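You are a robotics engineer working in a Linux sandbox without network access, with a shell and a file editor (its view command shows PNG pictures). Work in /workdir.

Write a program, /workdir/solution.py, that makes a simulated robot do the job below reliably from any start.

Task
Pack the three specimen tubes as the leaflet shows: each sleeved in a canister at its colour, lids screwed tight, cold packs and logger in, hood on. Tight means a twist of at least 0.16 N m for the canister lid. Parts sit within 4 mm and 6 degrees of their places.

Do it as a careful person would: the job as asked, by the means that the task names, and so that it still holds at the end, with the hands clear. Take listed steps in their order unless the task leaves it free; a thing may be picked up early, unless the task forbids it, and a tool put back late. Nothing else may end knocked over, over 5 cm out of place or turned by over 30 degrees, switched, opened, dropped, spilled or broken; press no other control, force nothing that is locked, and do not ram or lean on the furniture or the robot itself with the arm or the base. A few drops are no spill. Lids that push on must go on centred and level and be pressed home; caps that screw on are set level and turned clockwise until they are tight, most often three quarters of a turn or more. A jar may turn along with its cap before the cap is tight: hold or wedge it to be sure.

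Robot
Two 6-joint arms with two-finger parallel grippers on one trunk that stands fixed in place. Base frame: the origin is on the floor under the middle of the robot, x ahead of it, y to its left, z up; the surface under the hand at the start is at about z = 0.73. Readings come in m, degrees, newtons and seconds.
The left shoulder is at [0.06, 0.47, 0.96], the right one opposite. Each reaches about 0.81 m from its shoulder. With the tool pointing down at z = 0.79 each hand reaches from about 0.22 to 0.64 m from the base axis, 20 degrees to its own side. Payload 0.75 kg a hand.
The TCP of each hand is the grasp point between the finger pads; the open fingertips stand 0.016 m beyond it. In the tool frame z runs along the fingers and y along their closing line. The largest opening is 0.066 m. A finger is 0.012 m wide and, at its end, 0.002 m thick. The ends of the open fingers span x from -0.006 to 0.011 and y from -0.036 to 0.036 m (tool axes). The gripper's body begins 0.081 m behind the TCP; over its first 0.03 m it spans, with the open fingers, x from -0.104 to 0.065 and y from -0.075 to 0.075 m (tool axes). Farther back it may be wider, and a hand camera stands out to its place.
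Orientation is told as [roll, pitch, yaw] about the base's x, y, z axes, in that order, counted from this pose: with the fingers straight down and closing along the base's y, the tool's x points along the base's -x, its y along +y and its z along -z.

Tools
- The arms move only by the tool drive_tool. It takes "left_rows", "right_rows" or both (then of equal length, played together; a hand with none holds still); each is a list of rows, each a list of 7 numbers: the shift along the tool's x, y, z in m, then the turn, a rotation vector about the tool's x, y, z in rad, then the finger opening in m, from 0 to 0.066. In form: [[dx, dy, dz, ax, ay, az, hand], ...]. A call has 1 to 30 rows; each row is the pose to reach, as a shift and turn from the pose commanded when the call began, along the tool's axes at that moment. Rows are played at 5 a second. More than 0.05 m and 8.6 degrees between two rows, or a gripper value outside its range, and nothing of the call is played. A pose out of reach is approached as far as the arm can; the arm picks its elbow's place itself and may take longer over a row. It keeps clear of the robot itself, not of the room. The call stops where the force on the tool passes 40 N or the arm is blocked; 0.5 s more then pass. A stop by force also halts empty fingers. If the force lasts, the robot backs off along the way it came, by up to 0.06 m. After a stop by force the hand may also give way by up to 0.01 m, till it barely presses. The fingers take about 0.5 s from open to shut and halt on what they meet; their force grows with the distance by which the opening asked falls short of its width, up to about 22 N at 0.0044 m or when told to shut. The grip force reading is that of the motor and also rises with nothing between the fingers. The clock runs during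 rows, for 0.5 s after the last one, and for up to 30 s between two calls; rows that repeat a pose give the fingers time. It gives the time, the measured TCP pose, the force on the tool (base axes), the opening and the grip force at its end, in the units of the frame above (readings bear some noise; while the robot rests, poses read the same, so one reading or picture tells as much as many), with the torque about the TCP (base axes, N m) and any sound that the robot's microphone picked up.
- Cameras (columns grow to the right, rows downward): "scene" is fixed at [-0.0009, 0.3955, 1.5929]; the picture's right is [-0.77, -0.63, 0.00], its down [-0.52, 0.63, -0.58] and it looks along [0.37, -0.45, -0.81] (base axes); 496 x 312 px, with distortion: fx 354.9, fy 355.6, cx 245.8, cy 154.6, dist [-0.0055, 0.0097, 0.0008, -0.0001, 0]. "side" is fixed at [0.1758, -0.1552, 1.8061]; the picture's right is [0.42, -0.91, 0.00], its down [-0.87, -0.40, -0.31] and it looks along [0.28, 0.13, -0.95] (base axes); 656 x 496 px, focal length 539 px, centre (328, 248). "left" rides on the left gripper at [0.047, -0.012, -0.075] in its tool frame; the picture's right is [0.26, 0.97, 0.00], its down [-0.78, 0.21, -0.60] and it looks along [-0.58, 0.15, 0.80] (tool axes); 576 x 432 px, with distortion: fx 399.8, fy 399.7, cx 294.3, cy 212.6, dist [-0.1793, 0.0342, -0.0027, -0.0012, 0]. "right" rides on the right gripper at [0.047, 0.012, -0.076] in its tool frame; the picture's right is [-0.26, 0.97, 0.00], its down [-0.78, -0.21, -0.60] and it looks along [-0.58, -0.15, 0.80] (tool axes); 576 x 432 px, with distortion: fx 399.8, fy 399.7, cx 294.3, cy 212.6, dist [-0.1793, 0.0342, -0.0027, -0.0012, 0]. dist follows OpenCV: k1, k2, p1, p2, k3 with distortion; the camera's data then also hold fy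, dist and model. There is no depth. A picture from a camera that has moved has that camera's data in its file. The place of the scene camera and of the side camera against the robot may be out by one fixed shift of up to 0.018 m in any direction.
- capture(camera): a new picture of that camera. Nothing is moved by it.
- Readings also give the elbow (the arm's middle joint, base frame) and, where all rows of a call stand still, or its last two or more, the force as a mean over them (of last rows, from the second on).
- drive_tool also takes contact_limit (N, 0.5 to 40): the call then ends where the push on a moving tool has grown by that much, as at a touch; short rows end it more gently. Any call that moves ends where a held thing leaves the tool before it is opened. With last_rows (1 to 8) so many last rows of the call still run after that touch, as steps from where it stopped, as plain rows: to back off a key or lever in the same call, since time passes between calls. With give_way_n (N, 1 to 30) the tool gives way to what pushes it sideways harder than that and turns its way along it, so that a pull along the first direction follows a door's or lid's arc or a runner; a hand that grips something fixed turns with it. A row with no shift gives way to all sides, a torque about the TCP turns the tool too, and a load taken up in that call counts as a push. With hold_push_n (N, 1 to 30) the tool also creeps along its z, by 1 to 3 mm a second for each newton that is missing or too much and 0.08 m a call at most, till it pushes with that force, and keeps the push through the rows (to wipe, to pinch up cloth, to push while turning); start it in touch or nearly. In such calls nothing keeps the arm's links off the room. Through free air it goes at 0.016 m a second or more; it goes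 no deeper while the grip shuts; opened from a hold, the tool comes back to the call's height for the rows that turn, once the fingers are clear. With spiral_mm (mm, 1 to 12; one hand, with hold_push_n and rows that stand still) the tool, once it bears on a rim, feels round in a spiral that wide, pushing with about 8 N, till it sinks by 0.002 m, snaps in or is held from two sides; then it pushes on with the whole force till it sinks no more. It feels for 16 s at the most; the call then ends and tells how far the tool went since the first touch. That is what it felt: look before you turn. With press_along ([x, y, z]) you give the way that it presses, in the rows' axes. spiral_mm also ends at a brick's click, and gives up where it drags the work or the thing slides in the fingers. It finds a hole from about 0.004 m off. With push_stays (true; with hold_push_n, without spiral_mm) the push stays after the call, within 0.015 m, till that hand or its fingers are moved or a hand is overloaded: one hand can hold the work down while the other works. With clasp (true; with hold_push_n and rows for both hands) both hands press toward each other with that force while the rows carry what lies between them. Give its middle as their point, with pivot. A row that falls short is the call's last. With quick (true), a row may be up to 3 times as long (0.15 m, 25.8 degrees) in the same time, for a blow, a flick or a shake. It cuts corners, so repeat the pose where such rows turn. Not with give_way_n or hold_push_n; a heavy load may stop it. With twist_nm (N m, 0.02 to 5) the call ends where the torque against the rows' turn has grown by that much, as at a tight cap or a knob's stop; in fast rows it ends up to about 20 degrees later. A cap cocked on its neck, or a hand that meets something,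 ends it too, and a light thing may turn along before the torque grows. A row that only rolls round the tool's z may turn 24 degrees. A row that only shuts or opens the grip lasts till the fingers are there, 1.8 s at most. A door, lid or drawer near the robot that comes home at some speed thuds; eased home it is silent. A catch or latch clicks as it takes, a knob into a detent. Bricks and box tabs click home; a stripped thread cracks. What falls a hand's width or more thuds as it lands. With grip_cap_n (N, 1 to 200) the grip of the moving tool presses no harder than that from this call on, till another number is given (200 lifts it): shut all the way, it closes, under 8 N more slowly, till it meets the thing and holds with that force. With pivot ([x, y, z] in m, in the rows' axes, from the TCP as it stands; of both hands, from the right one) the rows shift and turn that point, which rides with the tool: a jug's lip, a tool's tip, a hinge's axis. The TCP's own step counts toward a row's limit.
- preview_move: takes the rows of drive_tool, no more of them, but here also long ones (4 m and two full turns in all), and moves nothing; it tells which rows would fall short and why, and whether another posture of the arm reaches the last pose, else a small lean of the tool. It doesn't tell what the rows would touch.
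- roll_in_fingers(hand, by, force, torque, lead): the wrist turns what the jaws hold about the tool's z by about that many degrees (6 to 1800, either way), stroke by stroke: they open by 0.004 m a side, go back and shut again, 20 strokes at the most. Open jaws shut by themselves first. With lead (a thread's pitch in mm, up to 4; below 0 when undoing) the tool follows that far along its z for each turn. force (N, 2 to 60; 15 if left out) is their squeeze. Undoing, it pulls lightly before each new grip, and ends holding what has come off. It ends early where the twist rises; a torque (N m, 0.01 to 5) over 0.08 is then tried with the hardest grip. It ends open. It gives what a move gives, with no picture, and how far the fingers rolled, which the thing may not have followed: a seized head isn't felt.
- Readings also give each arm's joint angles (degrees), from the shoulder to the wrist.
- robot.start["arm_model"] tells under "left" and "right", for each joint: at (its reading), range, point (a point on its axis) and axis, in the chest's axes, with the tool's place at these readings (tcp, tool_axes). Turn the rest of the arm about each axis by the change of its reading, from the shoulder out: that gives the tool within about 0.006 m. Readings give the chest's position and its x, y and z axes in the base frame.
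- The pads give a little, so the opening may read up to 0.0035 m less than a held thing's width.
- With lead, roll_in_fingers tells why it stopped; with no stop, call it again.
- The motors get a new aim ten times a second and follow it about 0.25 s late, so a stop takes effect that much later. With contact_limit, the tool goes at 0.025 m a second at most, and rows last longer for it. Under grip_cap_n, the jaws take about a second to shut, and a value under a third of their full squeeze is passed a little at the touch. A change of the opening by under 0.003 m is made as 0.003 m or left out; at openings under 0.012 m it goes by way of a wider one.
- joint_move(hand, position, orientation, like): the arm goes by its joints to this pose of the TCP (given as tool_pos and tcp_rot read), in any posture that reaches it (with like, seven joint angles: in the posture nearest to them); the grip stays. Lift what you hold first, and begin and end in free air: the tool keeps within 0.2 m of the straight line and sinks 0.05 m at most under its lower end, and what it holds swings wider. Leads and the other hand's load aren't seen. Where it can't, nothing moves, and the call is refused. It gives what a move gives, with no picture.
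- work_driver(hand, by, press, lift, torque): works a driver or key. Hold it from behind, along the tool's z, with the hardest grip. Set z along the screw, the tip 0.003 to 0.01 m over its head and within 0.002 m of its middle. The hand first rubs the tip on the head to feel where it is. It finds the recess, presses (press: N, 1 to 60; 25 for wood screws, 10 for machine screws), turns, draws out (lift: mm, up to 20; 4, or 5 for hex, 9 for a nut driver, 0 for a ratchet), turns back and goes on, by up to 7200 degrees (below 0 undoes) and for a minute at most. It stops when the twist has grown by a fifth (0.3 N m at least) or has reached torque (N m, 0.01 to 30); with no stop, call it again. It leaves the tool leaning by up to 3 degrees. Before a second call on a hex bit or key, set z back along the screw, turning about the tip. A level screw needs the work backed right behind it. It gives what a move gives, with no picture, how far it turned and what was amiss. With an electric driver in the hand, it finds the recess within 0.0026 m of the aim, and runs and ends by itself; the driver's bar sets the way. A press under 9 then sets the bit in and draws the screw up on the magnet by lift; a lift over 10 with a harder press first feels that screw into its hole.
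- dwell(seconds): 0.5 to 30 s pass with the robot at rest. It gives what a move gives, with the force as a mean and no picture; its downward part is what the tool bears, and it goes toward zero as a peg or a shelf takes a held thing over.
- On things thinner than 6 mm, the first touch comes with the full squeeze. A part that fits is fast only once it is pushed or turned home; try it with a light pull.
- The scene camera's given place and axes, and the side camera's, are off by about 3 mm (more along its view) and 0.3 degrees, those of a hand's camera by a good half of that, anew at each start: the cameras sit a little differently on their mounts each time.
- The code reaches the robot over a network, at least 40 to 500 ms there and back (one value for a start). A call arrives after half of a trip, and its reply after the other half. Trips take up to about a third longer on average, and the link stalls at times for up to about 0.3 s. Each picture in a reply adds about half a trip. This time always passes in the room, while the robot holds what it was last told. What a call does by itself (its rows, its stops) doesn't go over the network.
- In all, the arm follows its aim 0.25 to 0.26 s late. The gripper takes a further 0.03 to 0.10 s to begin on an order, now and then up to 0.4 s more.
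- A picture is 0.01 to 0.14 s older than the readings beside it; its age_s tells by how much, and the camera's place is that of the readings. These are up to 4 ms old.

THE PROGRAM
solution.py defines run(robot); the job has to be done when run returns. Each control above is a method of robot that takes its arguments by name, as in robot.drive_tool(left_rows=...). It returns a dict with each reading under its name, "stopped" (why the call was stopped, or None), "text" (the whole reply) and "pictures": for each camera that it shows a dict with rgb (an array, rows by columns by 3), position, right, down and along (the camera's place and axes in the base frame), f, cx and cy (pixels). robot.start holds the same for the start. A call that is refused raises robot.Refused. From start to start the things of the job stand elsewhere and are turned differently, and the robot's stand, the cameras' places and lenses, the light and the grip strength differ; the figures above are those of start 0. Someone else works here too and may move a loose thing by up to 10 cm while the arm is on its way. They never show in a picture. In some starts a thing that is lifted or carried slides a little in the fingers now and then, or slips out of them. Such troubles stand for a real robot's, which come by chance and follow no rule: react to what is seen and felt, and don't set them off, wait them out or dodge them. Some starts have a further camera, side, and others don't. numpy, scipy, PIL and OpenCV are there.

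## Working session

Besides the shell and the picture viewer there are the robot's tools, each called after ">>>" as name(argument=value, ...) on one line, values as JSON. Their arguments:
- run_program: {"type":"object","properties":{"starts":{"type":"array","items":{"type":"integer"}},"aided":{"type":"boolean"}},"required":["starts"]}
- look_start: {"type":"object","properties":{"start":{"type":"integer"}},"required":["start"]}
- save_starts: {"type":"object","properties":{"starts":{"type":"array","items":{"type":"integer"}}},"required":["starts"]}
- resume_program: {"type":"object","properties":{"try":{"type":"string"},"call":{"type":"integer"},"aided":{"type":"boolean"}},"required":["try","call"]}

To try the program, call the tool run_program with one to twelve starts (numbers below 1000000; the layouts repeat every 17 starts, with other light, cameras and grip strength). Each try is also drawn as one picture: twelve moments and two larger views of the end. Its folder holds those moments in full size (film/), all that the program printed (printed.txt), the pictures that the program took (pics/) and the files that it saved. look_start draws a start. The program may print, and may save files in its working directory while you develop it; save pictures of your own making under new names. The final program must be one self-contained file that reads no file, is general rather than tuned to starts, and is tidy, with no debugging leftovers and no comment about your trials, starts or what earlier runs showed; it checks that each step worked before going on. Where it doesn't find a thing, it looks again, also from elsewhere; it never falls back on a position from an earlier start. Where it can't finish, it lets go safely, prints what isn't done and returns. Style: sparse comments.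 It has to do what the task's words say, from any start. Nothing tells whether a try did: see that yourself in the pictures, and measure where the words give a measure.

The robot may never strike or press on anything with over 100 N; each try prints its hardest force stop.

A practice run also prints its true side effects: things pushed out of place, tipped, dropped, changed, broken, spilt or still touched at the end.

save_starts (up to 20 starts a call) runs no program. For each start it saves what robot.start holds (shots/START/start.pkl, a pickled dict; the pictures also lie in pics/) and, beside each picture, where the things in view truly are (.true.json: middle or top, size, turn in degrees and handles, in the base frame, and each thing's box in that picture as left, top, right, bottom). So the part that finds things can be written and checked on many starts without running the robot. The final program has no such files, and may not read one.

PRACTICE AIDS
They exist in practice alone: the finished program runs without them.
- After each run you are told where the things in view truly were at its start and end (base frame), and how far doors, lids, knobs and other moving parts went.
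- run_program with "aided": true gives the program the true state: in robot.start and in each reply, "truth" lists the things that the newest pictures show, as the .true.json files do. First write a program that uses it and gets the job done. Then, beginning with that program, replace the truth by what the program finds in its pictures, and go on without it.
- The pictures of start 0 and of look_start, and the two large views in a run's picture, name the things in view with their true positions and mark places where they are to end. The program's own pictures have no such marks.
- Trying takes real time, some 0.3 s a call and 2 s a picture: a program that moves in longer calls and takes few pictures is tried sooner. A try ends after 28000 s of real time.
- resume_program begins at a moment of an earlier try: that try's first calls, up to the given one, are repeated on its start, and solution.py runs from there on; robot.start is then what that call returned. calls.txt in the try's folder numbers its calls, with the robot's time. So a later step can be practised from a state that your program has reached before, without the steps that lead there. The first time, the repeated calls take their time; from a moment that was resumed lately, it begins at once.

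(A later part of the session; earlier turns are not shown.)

```bash
cd /workdir && sed -n 305,436p src/g_job.py
```

```text
        if not (around and self.grasp(arm, part, way)):
            self.lose(part)
            self.lose_near(arm)
            arm.glide(back)
            raise Setback(f'missed the {part.kind.name}')
        check(arm.glide(shifted(arm.tool(), (way.goal.depth + HOVER) * EZ), 0.01))
        self.measure(arm, [self.sight.look(arm)])

    def hand_over(self, part, way):
        giver, taker = way.arm.other, way.arm
        self.move(giver, giver.solve(way.T @ inv(giver.hold)), 0.04)
        taker.opening = way.opening
        self.move(taker, taker.solve(backed(part.T @ way.grip, 0.06)), 0.004)
        self.measure(giver, [self.sight.look(taker), self.sight.look(giver)])
        back = taker.tool()
        check(taker.glide(part.T @ way.grip, 0.008, free=True))
        if not self.grasp(taker, part, way):
            taker.glide(back)
            raise Setback(f'missed the {part.kind.name} in the other hand')
        hold = giver.hold
        stopped = self.leave_to_other(giver)
        if stopped and not self.still_holds(taker):
            taker.give_up()
            taker.set_fingers(way.opening)
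            part.T = giver.tool() @ hold
            giver.take(part)
        check(stopped)
        self.measure(taker, [self.sight.look(taker), self.sight.look(giver)])

    def leave_to_other(self, giver):
        """Opens and backs off a part that the other hand holds; a wedged one is freed on that hand's side first."""
        part, wide = giver.part, giver.width > WIDE
        giver.give_up()
        giver.set_fingers(giver.width + 0.014)
        start, stopped = giver.tool(), None
        if wide and abs(start[:3, 2] @ part.T[:3, 2]) > 0.1:
            near = start[:3, 1] * np.sign(start[:3, 1] @ (giver.other.tool()[:3, 3] - part.at))
            start = turned(start, part.at - FULL_OPEN / 2 * near, rot(np.cross(start[:3, 2], near) * 14 * DEG))
            stopped = giver.glide(start, 0.005)
            note('  unwedge', giver.force, giver.other.force, giver.other.width, stopped)  #dev
        for length in (0.06, 0.075, 0.09):
            stopped = stopped or giver.glide(backed(start, length))
            room = clearance(apply(giver.tool(), finger_points(giver.width)), 0.0, [part])
            note('  gave', round(room / MM), giver.force)  #dev
            if room > 0.006:
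                break
        return stopped

    def still_holds(self, arm):
        arm.set_fingers(0, SQUEEZE.get(arm.part.kind, 200))
        return arm.width > 0.008

    def post_watcher(self, arm, target, postures):
        """Brings the other hand's camera to where it sees target from the side; False if it can't get there."""
        closing = unit(arm.tool()[:3, 1] * (1, 1, 0))
        watcher, distance = arm.other, 0.14 + 1.3 * arm.part.shape.radius

        def taste(views, far, q):
            across = 1 - (unit(views * (1, 1, 0)) @ closing) ** 2
            return 8 * (between(views, -EZ) - 55 * DEG) ** 2 + 1.2 * across + ((far - distance) / 0.1) ** 2

        watcher.opening = FULL_OPEN
        bodies = [body for q in postures for body in arm.bodies(q)]
        return any(self.travel(watcher, q) for q in self.planner.vantages(watcher, target, taste, bodies))

    def put(self, part, way):
        """Lowers the part into its place under the eyes of both hands, and lets go."""
        arm, goal, kind = way.arm, way.goal, part.kind

        def tool_at(height, aside=0):
            """The tool's pose with the part so high above its seat."""
            shift = (height - way.rise) * goal.way_out(way.T) + goal.drift(kind) + aside
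            return shifted(way.T, shift) @ inv(arm.hold)

        def sinks(height, aside=0):
            stopped = arm.glide(tool_at(height, aside), 0.005)
            short = arm.miss(tool_at(height, aside), apply(arm.hold, -kind.half * EZ))
            note('  down to', round(height / MM), 'miss', short / MM, arm.force, stopped)  #dev
            if stopped and 'left the tool' in stopped:
                raise Setback(stopped)
            return not stopped and short[2] > -0.006

        def enters(aside):
            check(arm.settle(tool_at(goal.snug + 0.006, aside), apply(arm.hold, -kind.half * EZ)))
            return sinks(max(way.rise, goal.snug - 0.013), aside)

        hover, watched = goal.depth + HOVER, False
        if goal.inside:
            self.move(arm, arm.solve(tool_at(hover)), 0.03)
            postures = [arm.q, arm.solve(tool_at(way.rise)), arm.solve(backed(tool_at(way.rise), 0.04))]
            watched = self.post_watcher(arm, goal.mouth(kind) + 0.015 * EZ, postures)
        if not watched:
            self.move(arm, arm.solve(tool_at(hover)), ELBOW_ROOM)
        eyes = [arm, arm.other] if watched else [arm]
        note('put', kind.name, arm.name, len(eyes), show(way.T), 'rise', round(way.rise / MM), 'tilt', round(between(tool_at(0)[:3, 2], -EZ) / DEG))  #dev
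        for attempt in range(3):
            for _ in range(3):
                pics = [self.sight.look(eye) for eye in eyes]
                if goal.inside in self.sight.parts:
                    self.sight.follow(goal.inside, pics, NUDGED)
                    note('  inside', show(goal.inside.T))  #dev
                if self.measure(arm, pics) < 0.003:
                    break
                check(arm.glide(tool_at(hover), free=True))
            around = 0.0018 * rz((np.arange(4) * 90 + 45 * attempt) * DEG)[:, :, 0]
            if any(enters(aside) for aside in [0, *around[:4 * attempt]]):
                if way.rise >= goal.snug - 0.013 or sinks(way.rise):
                    break
            check(arm.glide(tool_at(hover)))
            arm.regain_track()
        else:
            self.jams += 1
            if self.jams % 2 == 0 and (kind.stands or kind is HOOD):
                self.set_down(arm)
            raise Setback(f'the {kind.name} does not go in')
        part.goal = goal
        self.let_go(arm, way.opening)
        self.locate(part, [self.sight.look(eye) for eye in eyes], way.rise)

    def let_go(self, arm, opening):
        part = arm.part
        arm.set_fingers(opening)
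        arm.give_up()
        check(arm.glide(self.planner.way_back(arm, arm.tool(), opening, part, shy=True)))

    def locate(self, part, pics, highest):
        """Finds a part that was left at its goal, or up to some height above it."""
        left, seated = part.T, part.goal.seated(part)
        starts = [shifted(seated, height * EZ) for height in np.arange(0, highest + 0.012, 0.007)] + [left]
        merit = self.sight.best_fit(part, pics, starts, SEATED)
        note('left', part.kind.name, round(merit, 2), part.seen, mmdeg(gap(part.T, seated)))  #dev
        if merit < 0.4 or not part.goal.holds(part):
```

```bash
cd /workdir && ./n.sh 022_start69 | grep -n -i "pack" | head -80; cat n.sh; grep -n "def show" -A10 src/z_dev.py
```

```text
3:orient cold pack (-97.0 -227.4 45.0 | yaw -90.3 tilt 0.0) [ 0. -1.2] [ 0. -1.2]
4:orient cold pack (-152.6 -227.3 45.0 | yaw -89.9 tilt 0.0) [ 0. -1.2] [ 0. -1.2]
5:orient cold pack (-95.8 -343.4 45.0 | yaw -89.1 tilt 0.0) [ 0. -1.2] [ 0. -1.2]
13:orient cold pack (-233.8 -416.7 9.1 | yaw -92.5 tilt 89.9) [0. 0.] [ 4.5 -1.5]
241:STEP cold packs in
242:plan cold pack 12.0 meet
243:pick cold pack right 0.66 190 [ 0.3 -0.1 1.7 -0.3 0.4 0.6] (-233.5 -416.8 10.8 | yaw -92.0 tilt 89.5) tilt 7
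245:grasp cold pack 65.3
246:measure cold pack 1 0.67 196 [ 0.3 -0.8 -0.3 -0.3 -0.1 -0.1] (-238.0 -417.0 30.7 | yaw -92.1 tilt 89.9)
247:orient cold pack (-238.0 -417.0 30.7 | yaw -92.1 tilt 89.9) [ 0. -3.5] [ 1.5 -4. ]
248:plan cold pack 11.0 held meet
249:measure cold pack 2 0.53 294 [ 0.1 -0.6 -0.5 0.2 -0.6 -0.1] (-114.1 60.8 226.0 | yaw -28.0 tilt 90.6)
250:orient cold pack (-114.1 60.8 226.0 | yaw -28.0 tilt 90.6) [ 0. -3.5] [ 1.5 -4. ]
251:grasp cold pack 17.6
254:plan cold pack 11.0 held meet
255:measure cold pack 2 0.59 248 [ 1.8 -0.5 -5.2 -18.8 -41. 2. ] (-112.5 60.9 218.6 | yaw -27.1 tilt 92.0)
256:orient cold pack (-112.5 60.9 218.6 | yaw -27.1 tilt 92.0) [ 0. -3.5] [ 3. -3.78]
258:plan cold pack 11.4 held meet
259:measure cold pack 2 0.56 330 [ 0.1 0.2 -0.2 -0.1 -0.5 0.6] (-189.9 80.0 241.0 | yaw -118.2 tilt 15.9)
260:orient cold pack (-189.9 80.0 241.0 | yaw -118.2 tilt 15.9) [ 0. -3.5] [ 1.5 -4. ]
261:grasp cold pack 17.0
264:plan cold pack 11.4 held meet
265:measure cold pack 2 0.57 410 [-1.5 1.6 0.4 -0.8 -3.8 11.9] (-190.3 81.6 243.6 | yaw -105.3 tilt 15.2)
266:orient cold pack (-190.3 81.6 243.6 | yaw -105.3 tilt 15.2) [ 0. -3.5] [ 1.5 -4. ]
267:grasp cold pack 17.2
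269:measure cold pack 2 0.53 267 [ 2.9 -2.1 -1.1 -1.3 0.2 5.5] (-184.4 79.2 240.8 | yaw -99.5 tilt 13.9)
270:orient cold pack (-184.4 79.2 240.8 | yaw -99.5 tilt 13.9) [ 0. -3.5] [ 1.5 -4. ]
271:plan cold pack 6.4 held meet
272:measure cold pack 2 0.66 119 [-2.2 -4.2 1.7 -3.3 -0. 0. ] (-133.9 16.4 206.8 | yaw -114.8 tilt 2.3)
273:orient cold pack (-133.9 16.4 206.8 | yaw -114.8 tilt 2.3) [ 0. -3.5] [ 0. -3.5]
274:grasp cold pack 17.2
276:measure cold pack 2 0.43 120 [-1.9 -1.4 3.4 -4.3 1.9 -0.4] (-135.2 15.1 211.2 | yaw -115.4 tilt 7.0)
277:orient cold pack (-135.2 15.1 211.2 | yaw -115.4 tilt 7.0) [ 0. -3.5] [ 0. -3.5]
278:plan cold pack 7.7 held goal
279:put cold pack right 2 (58.8 63.0 72.1 | yaw -90.0 tilt 5.0) rise 15 tilt 40
280:measure cold pack 2 0.45 146 [-0.2 4.5 -6. 8.7 -0.1 -0.1] (61.7 66.6 96.4 | yaw -90.2 tilt 9.8)
281:orient cold pack (61.7 66.6 96.4 | yaw -90.2 tilt 9.8) [ 0. -3.5] [ 0. -3.5]
283:plan cold pack 2.3 held goal
284:put cold pack right 2 (57.0 63.0 73.0 | yaw -90.0 tilt 0.0) rise 16 tilt 31
285:measure cold pack 2 0.36 147 [ 0.3 0.8 -0.5 0.8 -0.4 0.1] (56.7 64.7 105.9 | yaw -90.0 tilt 1.0)
286:orient cold pack (56.7 64.7 105.9 | yaw -90.0 tilt 1.0) [ 0. -3.5] [ 0. -3.5]
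289:left cold pack 0.66 69 [ 0.5 0.5 -0.5 0.1 0.5 0.4]
290:plan cold pack 3.1 goal
291:pick cold pack right 0.51 73 [0.9 0.5 0.1 0.1 0.1 0.1] (-96.1 -226.9 45.1 | yaw -90.2 tilt 0.1) tilt 14
292:grasp cold pack 17.4
293:measure cold pack 1 0.31 77 [-0.3 -1.4 -0.6 -1.6 -0.2 -0.4] (-97.3 -228.1 71.9 | yaw -90.6 tilt 1.7)
294:plan cold pack 1.4 held goal
295:put cold pack right 2 (-57.0 63.0 61.0 | yaw -90.0 tilt 0.0) rise 4 tilt 14
296:measure cold pack 2 0.6 175 [-0. -1.3 0.4 -0.6 -1.2 -0.1] (-56.8 63.1 108.5 | yaw -90.2 tilt 1.5)
297:orient cold pack (-56.8 63.1 108.5 | yaw -90.2 tilt 1.5) [ 0. -1.2] [ 1.5 -1.7]
300:left cold pack 0.59 166 [-0. 0.4 0.2 -0. 0. 0.1]
301:plan cold pack 3.4 goal
302:pick cold pack right 0.7 50 [ 0.3 -0.2 0. -0. 0. 0.3] (-152.2 -227.4 45.0 | yaw -89.6 tilt 0.0) tilt 7
303:grasp cold pack 17.4
304:measure cold pack 1 0.63 44 [-0.9 0.4 -0.8 0.6 0. -0.4] (-152.9 -226.7 72.7 | yaw -90.3 tilt 0.4)
305:orient cold pack (-152.9 -226.7 72.7 | yaw -90.3 tilt 0.4) [ 0. -1.2] [ 0. -1.2]
306:plan cold pack 2.0 held goal
307:put cold pack right 2 (57.0 -63.0 77.0 | yaw -90.0 tilt 0.0) rise 20 tilt 7
308:measure cold pack 2 0.65 105 [ 0.9 -0.9 0.6 -0.1 -1.2 0.1] (58.3 -63.2 107.6 | yaw -89.8 tilt 1.2)
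309:orient cold pack (58.3 -63.2 107.6 | yaw -89.8 tilt 1.2) [ 0. -1.2] [ 1.5 -1.7]
312:left cold pack 0.71 64 [ 0.8 0. -0.6 0.1 0.9 -0.3]
313:plan cold pack 3.0 goal
314:pick cold pack right 0.61 52 [ 0. 0.2 0.1 0. 0. -0.1] (-95.8 -343.2 45.1 | yaw -89.2 tilt 0.0) tilt 7
315:grasp cold pack 17.2
316:measure cold pack 1 0.62 43 [-0.1 -0.5 -0.4 -0.1 -0. -0.2] (-97.0 -342.2 72.7 | yaw -89.2 tilt 0.1)
317:orient cold pack (-97.0 -342.2 72.7 | yaw -89.2 tilt 0.1) [ 0. -1.2] [ 0. -1.2]
318:plan cold pack 1.5 held goal
319:put cold pack right 2 (-57.0 -63.0 73.0 | yaw -90.0 tilt 0.0) rise 16 tilt 7
320:measure cold pack 2 0.65 172 [ 0.3 -0.8 1. 0.4 -0.5 0.6] (-56.4 -62.8 108.5 | yaw -89.3 tilt 1.0)
321:orient cold pack (-56.4 -62.8 108.5 | yaw -89.3 tilt 1.0) [ 0. -1.2] [ 1.5 -1.7]
324:left cold pack 0.74 158 [ 0.3 -0.8 0.5 0.4 -0.9 0.1]
#!/bin/bash
grep -v '^#\|^servo\|^seed\|^homes\|flip\|^calib\|^move\|^found\|^settle\|^at grip' /workdir/runs/$1/notes.txt | sed 's/  */ /g'
8:def show(T):
9-    e = Rotation.from_matrix(T[:3, :3])
10-    return '(%.1f %.1f %.1f | yaw %.1f tilt %.1f)' % (*(T[:3, 3] / MM), math.atan2(T[1, 0], T[0, 0]) / DEG, between(T[:3, 2], EZ) / DEG)
11-def mmdeg(d): return np.round(np.r_[d[:3] / MM, d[3:] / DEG], 1)
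12-def overlay(sight, pic, chosen=None, s=1.5):
13-    im = cv2.resize(pic.rgb[..., ::-1].copy(), None, fx=s, fy=s, interpolation=cv2.INTER_CUBIC)
14-    B = sight.bodies(pic, *(chosen or []))
15-    for ch, col in ((sight.fixtures, (255, 255, 0)), (chosen or sight.parts, (255, 0, 255))):
16-        if ch:
17-            for u in Outline(pic, B, ch, 4.0).uv: cv2.circle(im, tuple(np.round(((u + 0.5) * s - 0.5) * 8).astype(int).tolist()), 6, col, -1, cv2.LINE_AA, 3)
18-    return im
```

```bash
cd /workdir && cat src/f_plan.py
```

```text
# ---------------------------------------------------------------- planning

HOVER = 0.014
PLAY = vec(7, 3.5) * MM
STROKE_STEP, STROKE_LIFT = 6 * DEG, 0.035


def over(x):
    return np.maximum(x, 0) ** 2


def strain(q):
    """How awkward joint angles are; inf for none."""
    a = q / DEG
    cost = (0.5 * over((-48 - a[..., 2]) / 8) + over((28 - a[..., 4]) / 15) + over((a[..., 4] - 100) / 12)
            + 0.6 * (a[..., 3] / 100) ** 2 + (a[..., 5] / 130) ** 4
            + 7 * over(1 - np.minimum(q - Q_LOW, Q_HIGH - q) / Q_RESERVE).sum(-1))
    return np.where(np.isnan(cost), np.inf, cost)


class Goal:
    """Where a part is to sit: on the mat, or sunk by depth into the tray or another part.

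    It is guided over the last stretch, snug, and may be let go up to drop above its seat.
    """

    def __init__(self, T, depth=0.0, drop=0.0, inside=None, lean=False, snug=None):
        self.T, self.depth, self.drop, self.inside, self.lean = T, depth, drop, inside, lean
        self.snug = depth if snug is None else snug
        self.anchor = inside and inside.T

    def mouth(self, kind):
        return apply(self.T, (self.snug - kind.half) * EZ)

    def drift(self, kind):
        """How far the mouth of the hole has moved since the goal was set."""
        if not self.inside:
            return np.zeros(3)
        return (apply(self.inside.T @ inv(self.anchor), self.mouth(kind)) - self.mouth(kind)) * (1, 1, 0)

    def seated(self, part):
        """The seated pose that is nearest to the part's own."""
        poses = self.T @ part.kind.turns
        return shifted(poses[np.argmax(poses[:, :3, 0] @ part.T[:3, 0])], self.drift(part.kind))

    def offset(self, part):
        """How far a part is beside and above its seat, and its angle to it."""
        d = gap(part.T, self.seated(part))
        angle = between(part.T[:3, 2], EZ) if part.kind.round else norm(d[3:])
        return norm(d[:2]), d[2], angle

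    def holds(self, part):
        beside, above, angle = self.offset(part)
        return beside < 4 * MM and abs(above) < 3 * MM and angle < 5.5 * DEG

    def way_out(self, T):
        return T[..., :3, 2] if self.lean else EZ

    def variants(self, kind):
        """Poses at which the part may be let go, how far above its seat they are and what that costs."""
        found = [(self.T, 0.0, 0.0)]
        for angle in (-3, -5, -7, -9, -11, -13, 3, 5, 7, 9, 11, 13) * self.lean:
            rise = self.depth - min(0.02, 0.005 + 0.0013 / math.tan(abs(angle) * DEG))
            mouth = apply(self.T, (self.depth - kind.half - 0.008) * EZ)
            T = turned(shifted(self.T, rise * EZ), mouth, rot(self.T[:3, 0] * angle * DEG))
            found.append((T, rise, 2 + abs(angle) / 2))
        poses, rises, costs = (np.repeat(column, len(kind.turns), 0) for column in map(np.array, zip(*found)))
        return poses @ np.tile(kind.turns, (len(found), 1, 1)), rises, costs


class Way:
    """One way for an arm to hold a part at a pose."""

    def __init__(self, arm, grip, width, T, opening, goal=None, rise=0.0):
        self.arm, self.grip, self.width, self.T, self.opening = arm, grip, width, T, opening
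        self.goal, self.rise = goal, rise


class Ways:
    """For each grip the cheapest way to take a part at a goal or to leave it there.

    floor is a lower bound on each grip's cost, exact once check has tested that grip for collisions.
    slack is how much closer than usual the fingers may come to other things.
    """

    def __init__(self, arm, kind, goal, obstacles, slack, grips=None, extra=0.0):
        self.arm, self.goal, self.obstacles, self.slack = arm, goal, obstacles, slack
        self.grips, self.widths, costs = grips or (kind.grips, kind.widths, kind.costs / 2)
        self.poses, self.rises, pose_costs = goal.variants(kind)
        tilt = between(np.einsum('vij,gj->gvi', self.poses[:, :3, :3], self.grips[:, :3, 2]), -EZ)
        self.costs = np.full(tilt.shape, np.inf)
        g, v = np.nonzero(tilt < 78 * DEG)
        tools = self.poses[v] @ self.grips[g]
        cost = strain(arm.solve(tools))
        fine = cost < np.inf
        g, v, tools, cost = g[fine], v[fine], tools[fine], cost[fine]
        lifted = shifted(tools, (goal.depth + HOVER - self.rises[v])[:, None] * goal.way_out(self.poses[v]))
        cost = np.maximum(cost, np.maximum(strain(arm.solve(lifted)), strain(arm.solve(backed(tools, 0.04)))))
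        self.costs[g, v] = cost + 0.6 * (tilt[g, v] / (45 * DEG)) ** 2 + costs[g] + pose_costs[v] + extra
        self.floor = self.costs.min(1)
        self.best = {}

    def check(self, g):
        self.floor[g], self.best[g] = np.inf, None
        openings = np.minimum(self.widths[g] + 2 * PLAY, FULL_OPEN)
        drops = np.arange(0, self.goal.drop + 1e-6, 0.004)
        order = np.argsort(self.costs[g])
        for batch in np.array_split(order, len(order) // 4 + 1):
            batch = batch[self.costs[g, batch] < self.floor[g]]
            if not len(batch):
                break
            poses = self.poses[batch, None]
            poses = shifted(poses, drops[:, None] * self.goal.way_out(poses))
            q = self.arm.solve(poses @ self.grips[g])
            shut = clearance(apply(poses @ self.grips[g], finger_points(self.widths[g])), 0.0, self.obstacles, 0.01)
            for k, opening in enumerate(openings):
                room = np.minimum(shut, clearance(*self.arm.spheres(q, opening), self.obstacles, 0.01))
                room = np.nan_to_num(room + self.slack) / MM
                cost = self.costs[g, batch, None] + drops / 0.012 + over((6 - room) / 4) + 0.5 * k
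                cost[(room < 1.2) | np.isnan(q[..., 0]) | (self.rises[batch, None] * drops > 0)] = np.inf
                i, j = np.unravel_index(cost.argmin(), cost.shape)
                if cost[i, j] < self.floor[g]:
                    self.floor[g] = cost[i, j]
                    self.best[g] = Way(self.arm, self.grips[g], self.widths[g], poses[i, j], opening, self.goal,
                                       self.rises[batch[i]] + drops[j])
                if self.floor[g] < self.costs[g, batch[0]] + 0.5:
                    break


class InHand:
    """Stands in for the Ways to take a part that an arm already holds."""

    def __init__(self, arm):
        self.arm, self.floor, self.grips = arm, np.zeros(1), inv(arm.hold)[None]
        self.best = {0: Way(arm, inv(arm.hold), arm.width, None, min(arm.width + 0.014, FULL_OPEN))}


def cheapest(tables, bound=np.inf, barred=()):
    """The cost and the ways of the grip that suits all tables best, if that costs less than bound."""
    while True:
        total = sum(table.floor for table in tables)
        total[list(barred)] = np.inf
        g = int(total.argmin())
        if total[g] >= bound:
            return np.inf, None, None
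        unchecked = [table for table in tables if g not in table.best]
        if not unchecked:
            return total[g], [table.best[g] for table in tables], g
        unchecked[0].check(g)


def alike(grips, grip):
    return (norm(grips[:, :3, 3] - grip[:3, 3]) < 0.007) & (norm(grips[:, :3, 1:3] - grip[:3, 1:3]).max(1) < 0.15)


def ranked(table, count, bound):
    """The cheapest ways that differ clearly from each other, with their costs."""
    found, barred = [], []
    while len(found) < count:
        cost, ways, _ = cheapest([table], bound, barred)
        if ways is None:
            break
        found.append((cost, ways[0]))
        barred += list(np.flatnonzero(alike(table.grips, ways[0].grip)))
    return found


class Plan:
    """How to take a part, and then either where to leave it or how to pass it to the other hand."""

    def __init__(self, cost=np.inf, take=None, leave=None, meet=None):
        self.cost, self.take, self.leave, self.meet = cost, take, leave, meet


class Planner:
    def __init__(self, sight, arms):
        self.sight, self.arms = sight, arms
        self.unseen = [Body(slab(ZONE[:, 0] / MM, ZONE[:, 1] / MM, 0, 135, SLATE))]
        self.slack = 0.0

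    def obstacles(self, *without):
        room = self.sight.fixtures + [LEAFLET] + [Body(PEDESTAL, arm.base) for arm in self.arms]
        return [b for b in room + self.sight.parts + self.unseen if b not in without]

    def where_it_is(self, part):
        """The goal that describes a resting part: depth is how far it has to rise to be free."""
        rises = np.arange(0.01, 0.1, 0.004)
        holders = self.sight.fixtures + [p for p in self.sight.parts if p.placed and p is not part]
        room = clearance(apply(shifted(part.T, rises[:, None] * EZ), part.kind.skin), 0.0, holders)
        return Goal(part.T, rises[np.argmax(room > 0.006)] - 0.004)

    def spots(self, part):
        """Free places on the mat to stand a part on, the handiest for both arms first."""
        xy = grid(np.arange(-0.16, 0.11, 0.015), np.arange(-0.2, 0.33, 0.015))
        room = clearance(np.c_[xy, np.full(len(xy), 0.021)][:, None], 0.0, self.obstacles(part, MAT, TABLE), 0.08)
        reach = np.max([norm(xy - arm.base[:2, 3]) for arm in self.arms], 0)
        cost = np.where(room > norm(part.shape.hi[:2]) + 0.008, reach - 1.5 * room, np.inf)
        for _ in range(4):
            k = cost.argmin()
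            if cost[k] < np.inf:
                for yaw in [0] if part.kind.round else np.arange(0, 360 / len(part.kind.turns), 30) * DEG:
                    yield Goal(pose(np.r_[xy[k], MAT_TOP * MM + part.kind.half], rz(yaw)))
            cost[norm(xy - xy[k]) < 0.06] = np.inf

    def plan(self, part, goal, barred=()):
        """The cheapest start toward a goal: straight, by way of the mat, or from hand to hand."""
        kind = part.kind
        table = functools.partial(Ways, kind=kind, obstacles=self.obstacles(part), slack=min(self.slack, 0.004))
        arms = [part.holder] if part.holder else self.arms
        held = part.holder and (inv(part.holder.hold)[None], [part.holder.width], np.zeros(1))
        start = None if held else self.where_it_is(part)
        too_steep = 99.0 * (kind.widths > WIDE) * (abs(part.T[2, 1]) < 0.82)
        grips = kind.grips, kind.widths, kind.costs / 2 + too_steep
        takes = {arm: InHand(arm) if held else table(arm, goal=start, grips=grips) for arm in arms}
        for way in barred:
            if way.arm in takes and not held:
                near = alike(kind.grips, way.grip)
                takes[way.arm].costs[near] += 1
                takes[way.arm].floor[near] += 1
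        finals = {arm: table(arm, goal=goal) for arm in self.arms}
        best = Plan()
        for arm in arms:
            final = table(arm, goal=goal, grips=held) if held else finals[arm]
            cost, ways, _ = cheapest([takes[arm], final], min(best.cost, 24))
            best = Plan(cost, *ways) if ways else best
        onward = {arm: [finals[arm]] for arm in self.arms}
        if best.cost > kind.detour + 1 and kind is not HOOD:
            for spot in self.spots(part) if kind.stands or (self.slack and not kind.round) else ():
                rest = min(cheapest([table(arm, goal=spot), finals[arm]], 12)[0] for arm in self.arms)
                if rest + kind.detour > best.cost:
                    continue
                for arm in arms:
                    leave = table(arm, goal=spot, grips=held, extra=rest + kind.detour)
                    cost, ways, _ = cheapest([takes[arm], leave], min(best.cost, 20))
                    best = Plan(cost, *ways) if ways else best
                if len(onward[arms[0].other]) < 2 and rest < np.inf:
                    for arm in self.arms:
                        onward[arm].append(table(arm, goal=spot, extra=rest + kind.detour))
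                if best.cost < rest + kind.detour + 1.2 < kind.detour + 4:
                    break
            for arm in arms:
                best = self.passing(kind, takes[arm], onward[arm.other], best)
        return best

    def passing(self, kind, takes, onward, best):
        """A plan that passes the part to the other hand, if there is one better than best."""
        toll = 3.0 if not kind.stands else 5.0
        gives = ranked(takes, 40, min(best.cost - toll, 8))
        if not gives:
            return best
        bound = min(best.cost - toll - gives[0][0], 22)
        gets = [found for table in onward for found in ranked(table, 40, bound)]
        giver = takes.arm
        pairs = sorted(((a + b + toll, give, get) for a, give in gives for b, get in gets), key=lambda p: p[0])
        tries = 0
        for cost, give, get in pairs:
            if cost > best.cost - 0.3 or tries > 12:
                break
            grips = kind.turns @ get.grip
            grips = grips[between(grips[:, :3, 2], give.grip[:3, 2]) > 60 * DEG]
            if not len(grips) or norm(grips[:, :3, 3] - give.grip[:3, 3]).max() < 0.014:
                continue
            pts = apply(grips, np.vstack([finger_points(get.width), finger_points(get.width + 0.014), PALM]))
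            room = clearance(pts, 0.0, [Body(gripper_shape(round(w, 3)), give.grip)
                                        for w in (give.width, give.opening)], 0.012) / MM
            if room.max() < 4.5:
                continue
            tries += 1
            awkward, T, k = self.meeting(giver, give.grip, grips[room >= 4.5], over((11 - room[room >= 4.5]) / 5))
            if cost + awkward < best.cost:
                meet = Way(giver.other, grips[room >= 4.5][k], get.width, T, get.width + 0.014)
                best = Plan(cost + awkward, give, meet=meet)
        return best

    def meeting(self, giver, grip, others, costs):
        """The handiest pose in the air for a part in one grip to be taken by one of the others."""
        middle = (giver.base[:3, 3] + giver.other.base[:3, 3]) / 2
        places = vec(middle[0], middle[1], 0) + grid((0.26, 0.33), (-0.06, 0, 0.06), (0.24,))
        R = leaning(*(grid(np.arange(-20, 141, 20) * -giver.side, np.arange(0, 111, 18), np.arange(-90, 91, 22.5))
                      * DEG).T)
        tools = pose(places[:, None], R).reshape(-1, 4, 4)
        first = giver.solve(tools)
        handy = np.maximum(strain(first), strain(giver.solve(backed(tools, 0.06)))) < 2
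        tools, first = tools[handy], first[handy]
        parts = tools @ inv(grip)
        taking = parts[:, None] @ others
        second = giver.other.solve(taking)
        cost = (strain(first)[:, None] + np.maximum(strain(second), strain(giver.other.solve(backed(taking, 0.07))))
                + costs + 0.15 * between(parts[:, :3, 2], EZ)[:, None] ** 2)
        for i, k in zip(*np.unravel_index(np.argsort(cost, None)[:30], cost.shape)):
            if cost[i, k] == np.inf:
                break
            room = [clearance(*arm.spheres(q, 0.04), self.obstacles(giver.part))
                    for arm, q in ((giver, first[i]), (giver.other, second[i, k]))]
            apart = clearance(giver.other.links(second[i, k]), LINK_RADII, giver.bodies(first[i], 0.04))
            if min(room) > 0.03 and apart > 0.02:
                return cost[i, k] / 2, parts[i], k
        return np.inf, None, None

    def raised(self, arm, q, rise):
        """A tool pose higher than at q, drawn in as far as the arm needs; None if there is none."""
        T = shifted(arm.tool(q), rise * EZ)
        inward = unit((arm.base[:3, 3] - T[:3, 3]) * (1, 1, 0))
        found = shifted(T, np.arange(0, 1.5 * rise, 0.01)[:, None] * inward)
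        found = found[strain(arm.solve(found)) < max(strain(q), 3) + 1]
        return found[0] if len(found) else None

    def route(self, arm, goal, margin=0.02):
        """Rows of joint angles on a free way to goal: straight up, across and straight down.

        None if there is no such way, or if the other arm is within a margin of the goal.
        """
        obstacles = self.obstacles(arm.part) + arm.other.bodies()
        load = (arm.hold, arm.part.kind) if arm.part else ()
        opening = arm.width if arm.part else max(arm.width, arm.opening)

        def room(q):
            return clearance(*arm.spheres(q, opening, *load), obstacles, 0.025)

        def exits(q, sideways):
            """Straight ways out from q, each with its cost and the room at its end."""
            here, start = room(q), arm.tool(q)
            ends = [(rise, self.raised(arm, q, rise)) for rise in (0.025, 0.05, 0.08, 0.12, 0.17, 0.23)]
            if sideways:
                ways = [-start[:3, 2], unit(EZ - start[:3, 2]), *unit(rz(np.arange(6) * 60 * DEG)[:, :, 0] + 0.3 * EZ)]
                ends += [(2 * length, shifted(start, length * way)) for way in ways for length in (0.05, 0.11)]
            found = [(0.0, q[None], here)]
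            for cost, T in ends:
                rows = np.full((1, 6), np.nan) if T is None else arm.line(start, T, 0.02)
                rooms = room(rows) if not np.isnan(rows).any() else [-1]
                if min(rooms) > min(here - 0.002, 0.006):
                    found.append((cost, np.vstack([q, rows]), rooms[-1]))
            return found

        def free(a, b, near_a, near_b):
            q = np.linspace(a, b, 3 + int(np.abs(b - a) @ vec(50, 50, 35, 15, 18, 8)))
            at = arm.tool(q)[:, :3, 3]
            need = np.minimum(near_a - 0.002 + 0.2 * norm(at - at[0]), near_b - 0.002 + 0.2 * norm(at - at[-1]))
            return np.all(room(q) >= np.minimum(need, 0.02))

        if clearance(*arm.spheres(goal, opening, *load), arm.other.bodies(), margin) < margin:
            return None
        for sideways in (False, True):
            ups, downs = exits(arm.q, sideways), exits(goal, sideways)
            pairs = sorted(itertools.product(ups, downs), key=lambda p: sum(c - 6 * min(r, 0.015) for c, _, r in p))
            for (_, up, a), (_, down, b) in pairs[:80]:
                if free(up[-1], down[-1], a, b):
                    return np.vstack([up[1:], arm.swing(up[-1], down[-1]), down[-2::-1]])
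            vias = np.array([arm.home, self.tucked(arm, goal), self.tucked(arm, arm.q)])
            if sideways:
                scatter = np.random.default_rng(0).normal(0, 20 * DEG, (12, 1, 6))
                vias = np.clip((vias + scatter).reshape(-1, 6), Q_LOW + 0.1, Q_HIGH - 0.1)
            for via in vias[room(vias) > 0.02]:
                up = next((rows for _, rows, r in ups if free(rows[-1], via, r, 0.025)), None)
                down = up is not None and next((rows for _, rows, r in downs if free(via, rows[-1], 0.025, r)), False)
                if down is not False:
                    return np.vstack([up[1:], arm.swing(up[-1], via), arm.swing(via, down[-1]), down[-2::-1]])
        return None

    def tucked(self, arm, q):
        return np.r_[q[0], arm.home[1:3], q[3] / 2, (q[4] + arm.home[4]) / 2, q[5]]

    def way_back(self, arm, T, opening, part, shy=False):
        """A tool pose clear of a part, from which open fingers slide straight onto it to T."""
        found, up = [], unit(EZ - T[2, 1] * T[:3, 1])
        for share, length in itertools.product((0, 0.35, 0.7, 1), (0.065, 0.05, 0.035)):
            back = unit(share * up - (1 - share) * T[:3, 2]) * length
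            q = arm.solve(shifted(T, np.linspace(0.2, 1, 5)[:, None] * back))
            if not np.isnan(q).any():
                spheres = arm.spheres(q, opening)
                room = min(clearance(*spheres, self.obstacles(part), 0.01).min(),
                           clearance(*spheres, arm.other.bodies() * shy, 0.02).min() - 0.01)
                free = clearance(spheres[0][-1], spheres[1], [part], 0.015)
                found.append((share - 25 * length - 400 * room - 100 * free + 0.3 * strain(q[-1]), back))
        if not found:
            raise Setback(f'no room for the {arm.name} hand at the {part.kind.name}')
        return shifted(T, min(found, key=lambda f: f[0])[1])

    def stroke(self, lid):
        """An arm and its tool poses for the longest handy clockwise turn of a lid."""
        yaws = -np.arange(0, 2 * math.pi - 1e-6, STROKE_STEP)
        high = (np.abs(apply(LID.grips, vec(2, 0, 4) * MM)[:, 2] - 0.01) < 1e-6) & (LID.costs < 0.1)
        grips = LID.grips[high & (LID.grips[:, 2, 2] < -0.4)]
        tools = pose(lid.at, rz(yaws)) @ grips[:, None]
        runs = []
        for arm in self.arms:
            q = arm.solve(tools)
            cost = np.maximum(strain(q), strain(arm.solve(shifted(tools, STROKE_LIFT * EZ))))
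            fine = cost < 4
            fine[fine] = clearance(*arm.spheres(q[fine], 0.062), self.obstacles(lid), 0.01) > 3 * MM
            for g, start in zip(*np.nonzero(fine)):
                span = (start + np.arange(26)) % len(yaws)
                smooth = np.r_[True, np.abs(np.diff(q[g, span], axis=0)).max(1) < 20 * DEG]
                span = span[:np.argmin(np.r_[fine[g, span] & smooth, False])]
                price = 3 * between(grips[g, :3, 2], -EZ) + 0.5 * cost[g, span].mean() - len(span) / 4
                runs.append((price, arm, tools[g, span]))
        runs = [run for run in runs if len(run[2]) > 4]
        if not runs:
            raise Setback('no room to turn the lid')
        return min(runs, key=lambda run: run[0])[1:]

    def lay_down(self, arm):
        """A tool pose at which what the arm holds rests on a free place, upright if it can be."""
        part, behind = arm.part, -arm.hold[2, :3]
        ups = [EZ, -EZ, unit(behind * (1, 1, 0))] if part.kind.round else np.vstack([EYE, -EYE])
        rests = np.array([resting(part.kind, up) for up in ups if up @ behind > 0.2])
        places = grid(np.arange(-0.17, 0.11, 0.025), np.arange(-0.4, 0.41, 0.025), [MAT_TOP * MM])
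        poses = (pose(places[:, None], rz(np.arange(0, 360, 45) * DEG))[:, :, None] @ rests).reshape(-1, 4, 4)
        tools = poses @ inv(arm.hold)
        q = arm.solve(tools)
        cost = np.maximum(strain(q), strain(arm.solve(shifted(tools, 0.03 * EZ))))
        fine = np.flatnonzero(cost < 4)
        room = np.minimum(clearance(apply(poses[fine], part.kind.skin), 0.0, self.obstacles(part, MAT, TABLE)),
                          3 * clearance(*arm.spheres(q[fine], min(arm.width + 0.014, FULL_OPEN)), self.obstacles(part)))
        if not np.any(room > 0.004):
            raise Setback(f'no room to set the {part.kind.name} down')
        upright = poses[fine, 2, 2] * (0.06 if part.kind.stands or part.kind is HOOD else 0.02)
        merit = room + upright - 0.003 * cost[fine] - 0.03 * np.abs(poses[fine, 1, 3])
        return tools[fine[np.argmax(merit - (room <= 0.004))]]

    def poke(self, part, points, sides=(0,), touching=1):
        """An arm, its opening and tool poses that lead a fingertip through points; so many last ones touch the part.

        sides are the fingers that may do it: 0 for both of them shut, 1 or -1 for one of the open ones.
        """
        R = leaning(*(grid(np.arange(-180, 180, 30), np.arange(0, 61, 10), np.arange(-180, 180, 15)) * DEG).T)
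        found = []
        for arm, side in itertools.product(self.arms, sides):
            tools = pose(np.array(points) - (R @ (FINGERTIP + side * FULL_OPEN / 2 * EY))[:, None], R[:, None])
            q = arm.solve(tools)
            cost = strain(q).max(1) + 2 * between(R[:, :, 2], -EZ) ** 2
            best = np.argsort(cost)[:min(np.isfinite(cost).sum(), 700 if len(sides) > 1 else 1500)]
            pts, radii = arm.spheres(q[best], abs(side) * FULL_OPEN)
            room = np.minimum(clearance(pts, radii, self.obstacles(part), 0.008).min(1),
                              clearance(pts[:, :-touching], radii, [part], 0.008).min(1))
            found += [(cost[k] + over((0.008 - r) / 0.003), arm, abs(side) * FULL_OPEN, tools[k])
                      for k, r in zip(best, room) if r > 0.002 - min(self.slack, 0.004)]
        if not found:
            raise Setback(f'no room to push the {part.kind.name}')
        return min(found, key=lambda f: f[0])[1:]

    def furrow(self, part, way, inset):
        """Points for a fingertip: above and at a part's far edge, inset from it along a way, and farther along."""
        shares = way @ part.T[:3, :3]
        edge = apply(part.T, -np.sign(shares) * (np.abs(shares) > 0.25) * part.shape.hi)
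        track = edge + vec(inset, inset + 0.044)[:, None] * way
        spans = (np.linspace(ends.min() - 0.008, ends.max() + 0.008, 20) for ends in track.T[:2])
        track[:, 2] = max(self.sight.relief(*spans, self.sight.parts).max() + 0.006, edge[2] - 0.004)
        return np.vstack([np.r_[track[0, :2], apply(part.T, part.shape.corners)[:, 2].max() + 0.02], track])

    def slide_for(self, part):
        """The shift that a flat cold pack needs to lie level and back from the table's edge, or None."""
        if part.kind is not PACK or abs(part.T[2, 1]) < 0.9 or part.at[2] > 0.0155:
            return None
        along, across = unit(part.T[:3, [0, 2]].T * (1, 1, 0))
        snug = (MAT_X[0] - MAT_BORDER) * MM - PACK.half
        if abs(across[0]) > 0.7 and part.at[0] < snug - 0.003:
            return across / across[0] * (snug + 0.002 - part.at[0])
        level = between(np.abs(part.T[:3, 1]), EZ) < 2 * DEG and part.at[2] < 0.011
        if level and (part.at[0] < snug + 0.004 or clearance(apply(part.T, PACK.skin), 0.0, [MAT]) > 0.004):
            return None
        flat = pose(np.r_[part.at[:2], 0.01], np.c_[along, np.cross(across, along), across])
        for length, way in itertools.product(np.arange(0.008, 0.05, 0.004), (across, -across, along, -along)):
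            there = shifted(flat, length * way)
            if there[0, 3] > snug and clearance(apply(there, PACK.skin), 0.0, self.obstacles(part, TABLE)) > 0.008:
                return length * way
        return None

    def escape_for(self, part):
        """The way that takes a cold pack off what it leans on, or else away from tall things and the table's edge."""
        face = part.T[:3, 1] * np.sign(part.T[2, 1])
        if face[2] < 0.9:
            return unit(face * (1, 1, 0))
        ways = unit(part.T[:3, [0, 2, 0, 2]].T * (1, 1, 0)) * vec(1, 1, -1, -1)[:, None]
        there = part.at + 0.022 * ways
        tall = [self.sight.tray] + [p for p in self.sight.parts if p is not part]
        room = clearance((there + 0.02 * EZ)[:, None], 0.0, tall, 0.15)
        return ways[np.argmax(room - 3 * np.maximum(-0.16 - there[:, 0], 0))]

    def vantages(self, arm, target, taste, others=(), distances=(0.2, 0.25, 0.3, 0.36, 0.42)):
        """A few joint angles from which the hand's camera sees target; taste prices direction and distance."""
        outward = target - arm.base[:3, 3]
        turns = grid(np.arange(-75, 76, 15), np.arange(-40, 71, 10), np.arange(-75, 76, 25)) * DEG
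        R = leaning(math.atan2(outward[1], outward[0]) + turns[:, 0], turns[:, 1], turns[:, 2])
        views = R @ arm.mount[:3, :3] @ unit(vec(0, -0.1, 1))
        far = np.array(distances)[:, None]
        eyes = target - far[..., None] * views
        q = arm.solve(pose(eyes - R @ arm.mount[:3, 3], R))
        cost = 0.5 * strain(q) + np.nan_to_num(taste(views, far, q) + 0.25 * norm(q - arm.q))
        camera = arm.tool() @ arm.mount
        to = target - camera[:3, 3]
        aimed = between(unit(to), camera[:3, :3] @ unit(vec(0, -0.15, 1))) < 17 * DEG
        cost = np.r_[cost.ravel(), taste(unit(to), norm(to), arm.q) - 0.5 if aimed else np.inf]
        q, eyes = np.vstack([q.reshape(-1, 6), arm.q]), np.vstack([eyes.reshape(-1, 3), camera[:3, 3]])
        order = np.argsort(cost)[:min(np.isfinite(cost).sum(), 1500)]
        marks, given = target + grid(*[(-0.012, 0.012)] * 3), []
        for batch in np.array_split(order, len(order) // 20 + 1):
            room = clearance(*arm.spheres(q[batch], FULL_OPEN), self.obstacles() + list(others), 0.04)
            for k in batch[room > 0.032]:
                met = trace(list(others) + [LEAFLET] + [p for p in self.sight.parts if p.kind is HOOD and not p.holder
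                                                        and norm(p.at[:2] - target[:2]) > 0.14],
                            eyes[k], unit(marks - eyes[k]))[0]
                if np.mean(met < norm(marks - eyes[k]) - 0.015) < 0.3 and all(norm(eyes[k] - e) > 0.05 for e in given):
                    yield arm.q if k == len(q) - 1 else q[k]
                    given.append(eyes[k])
                    if len(given) > 4:
                        return
```

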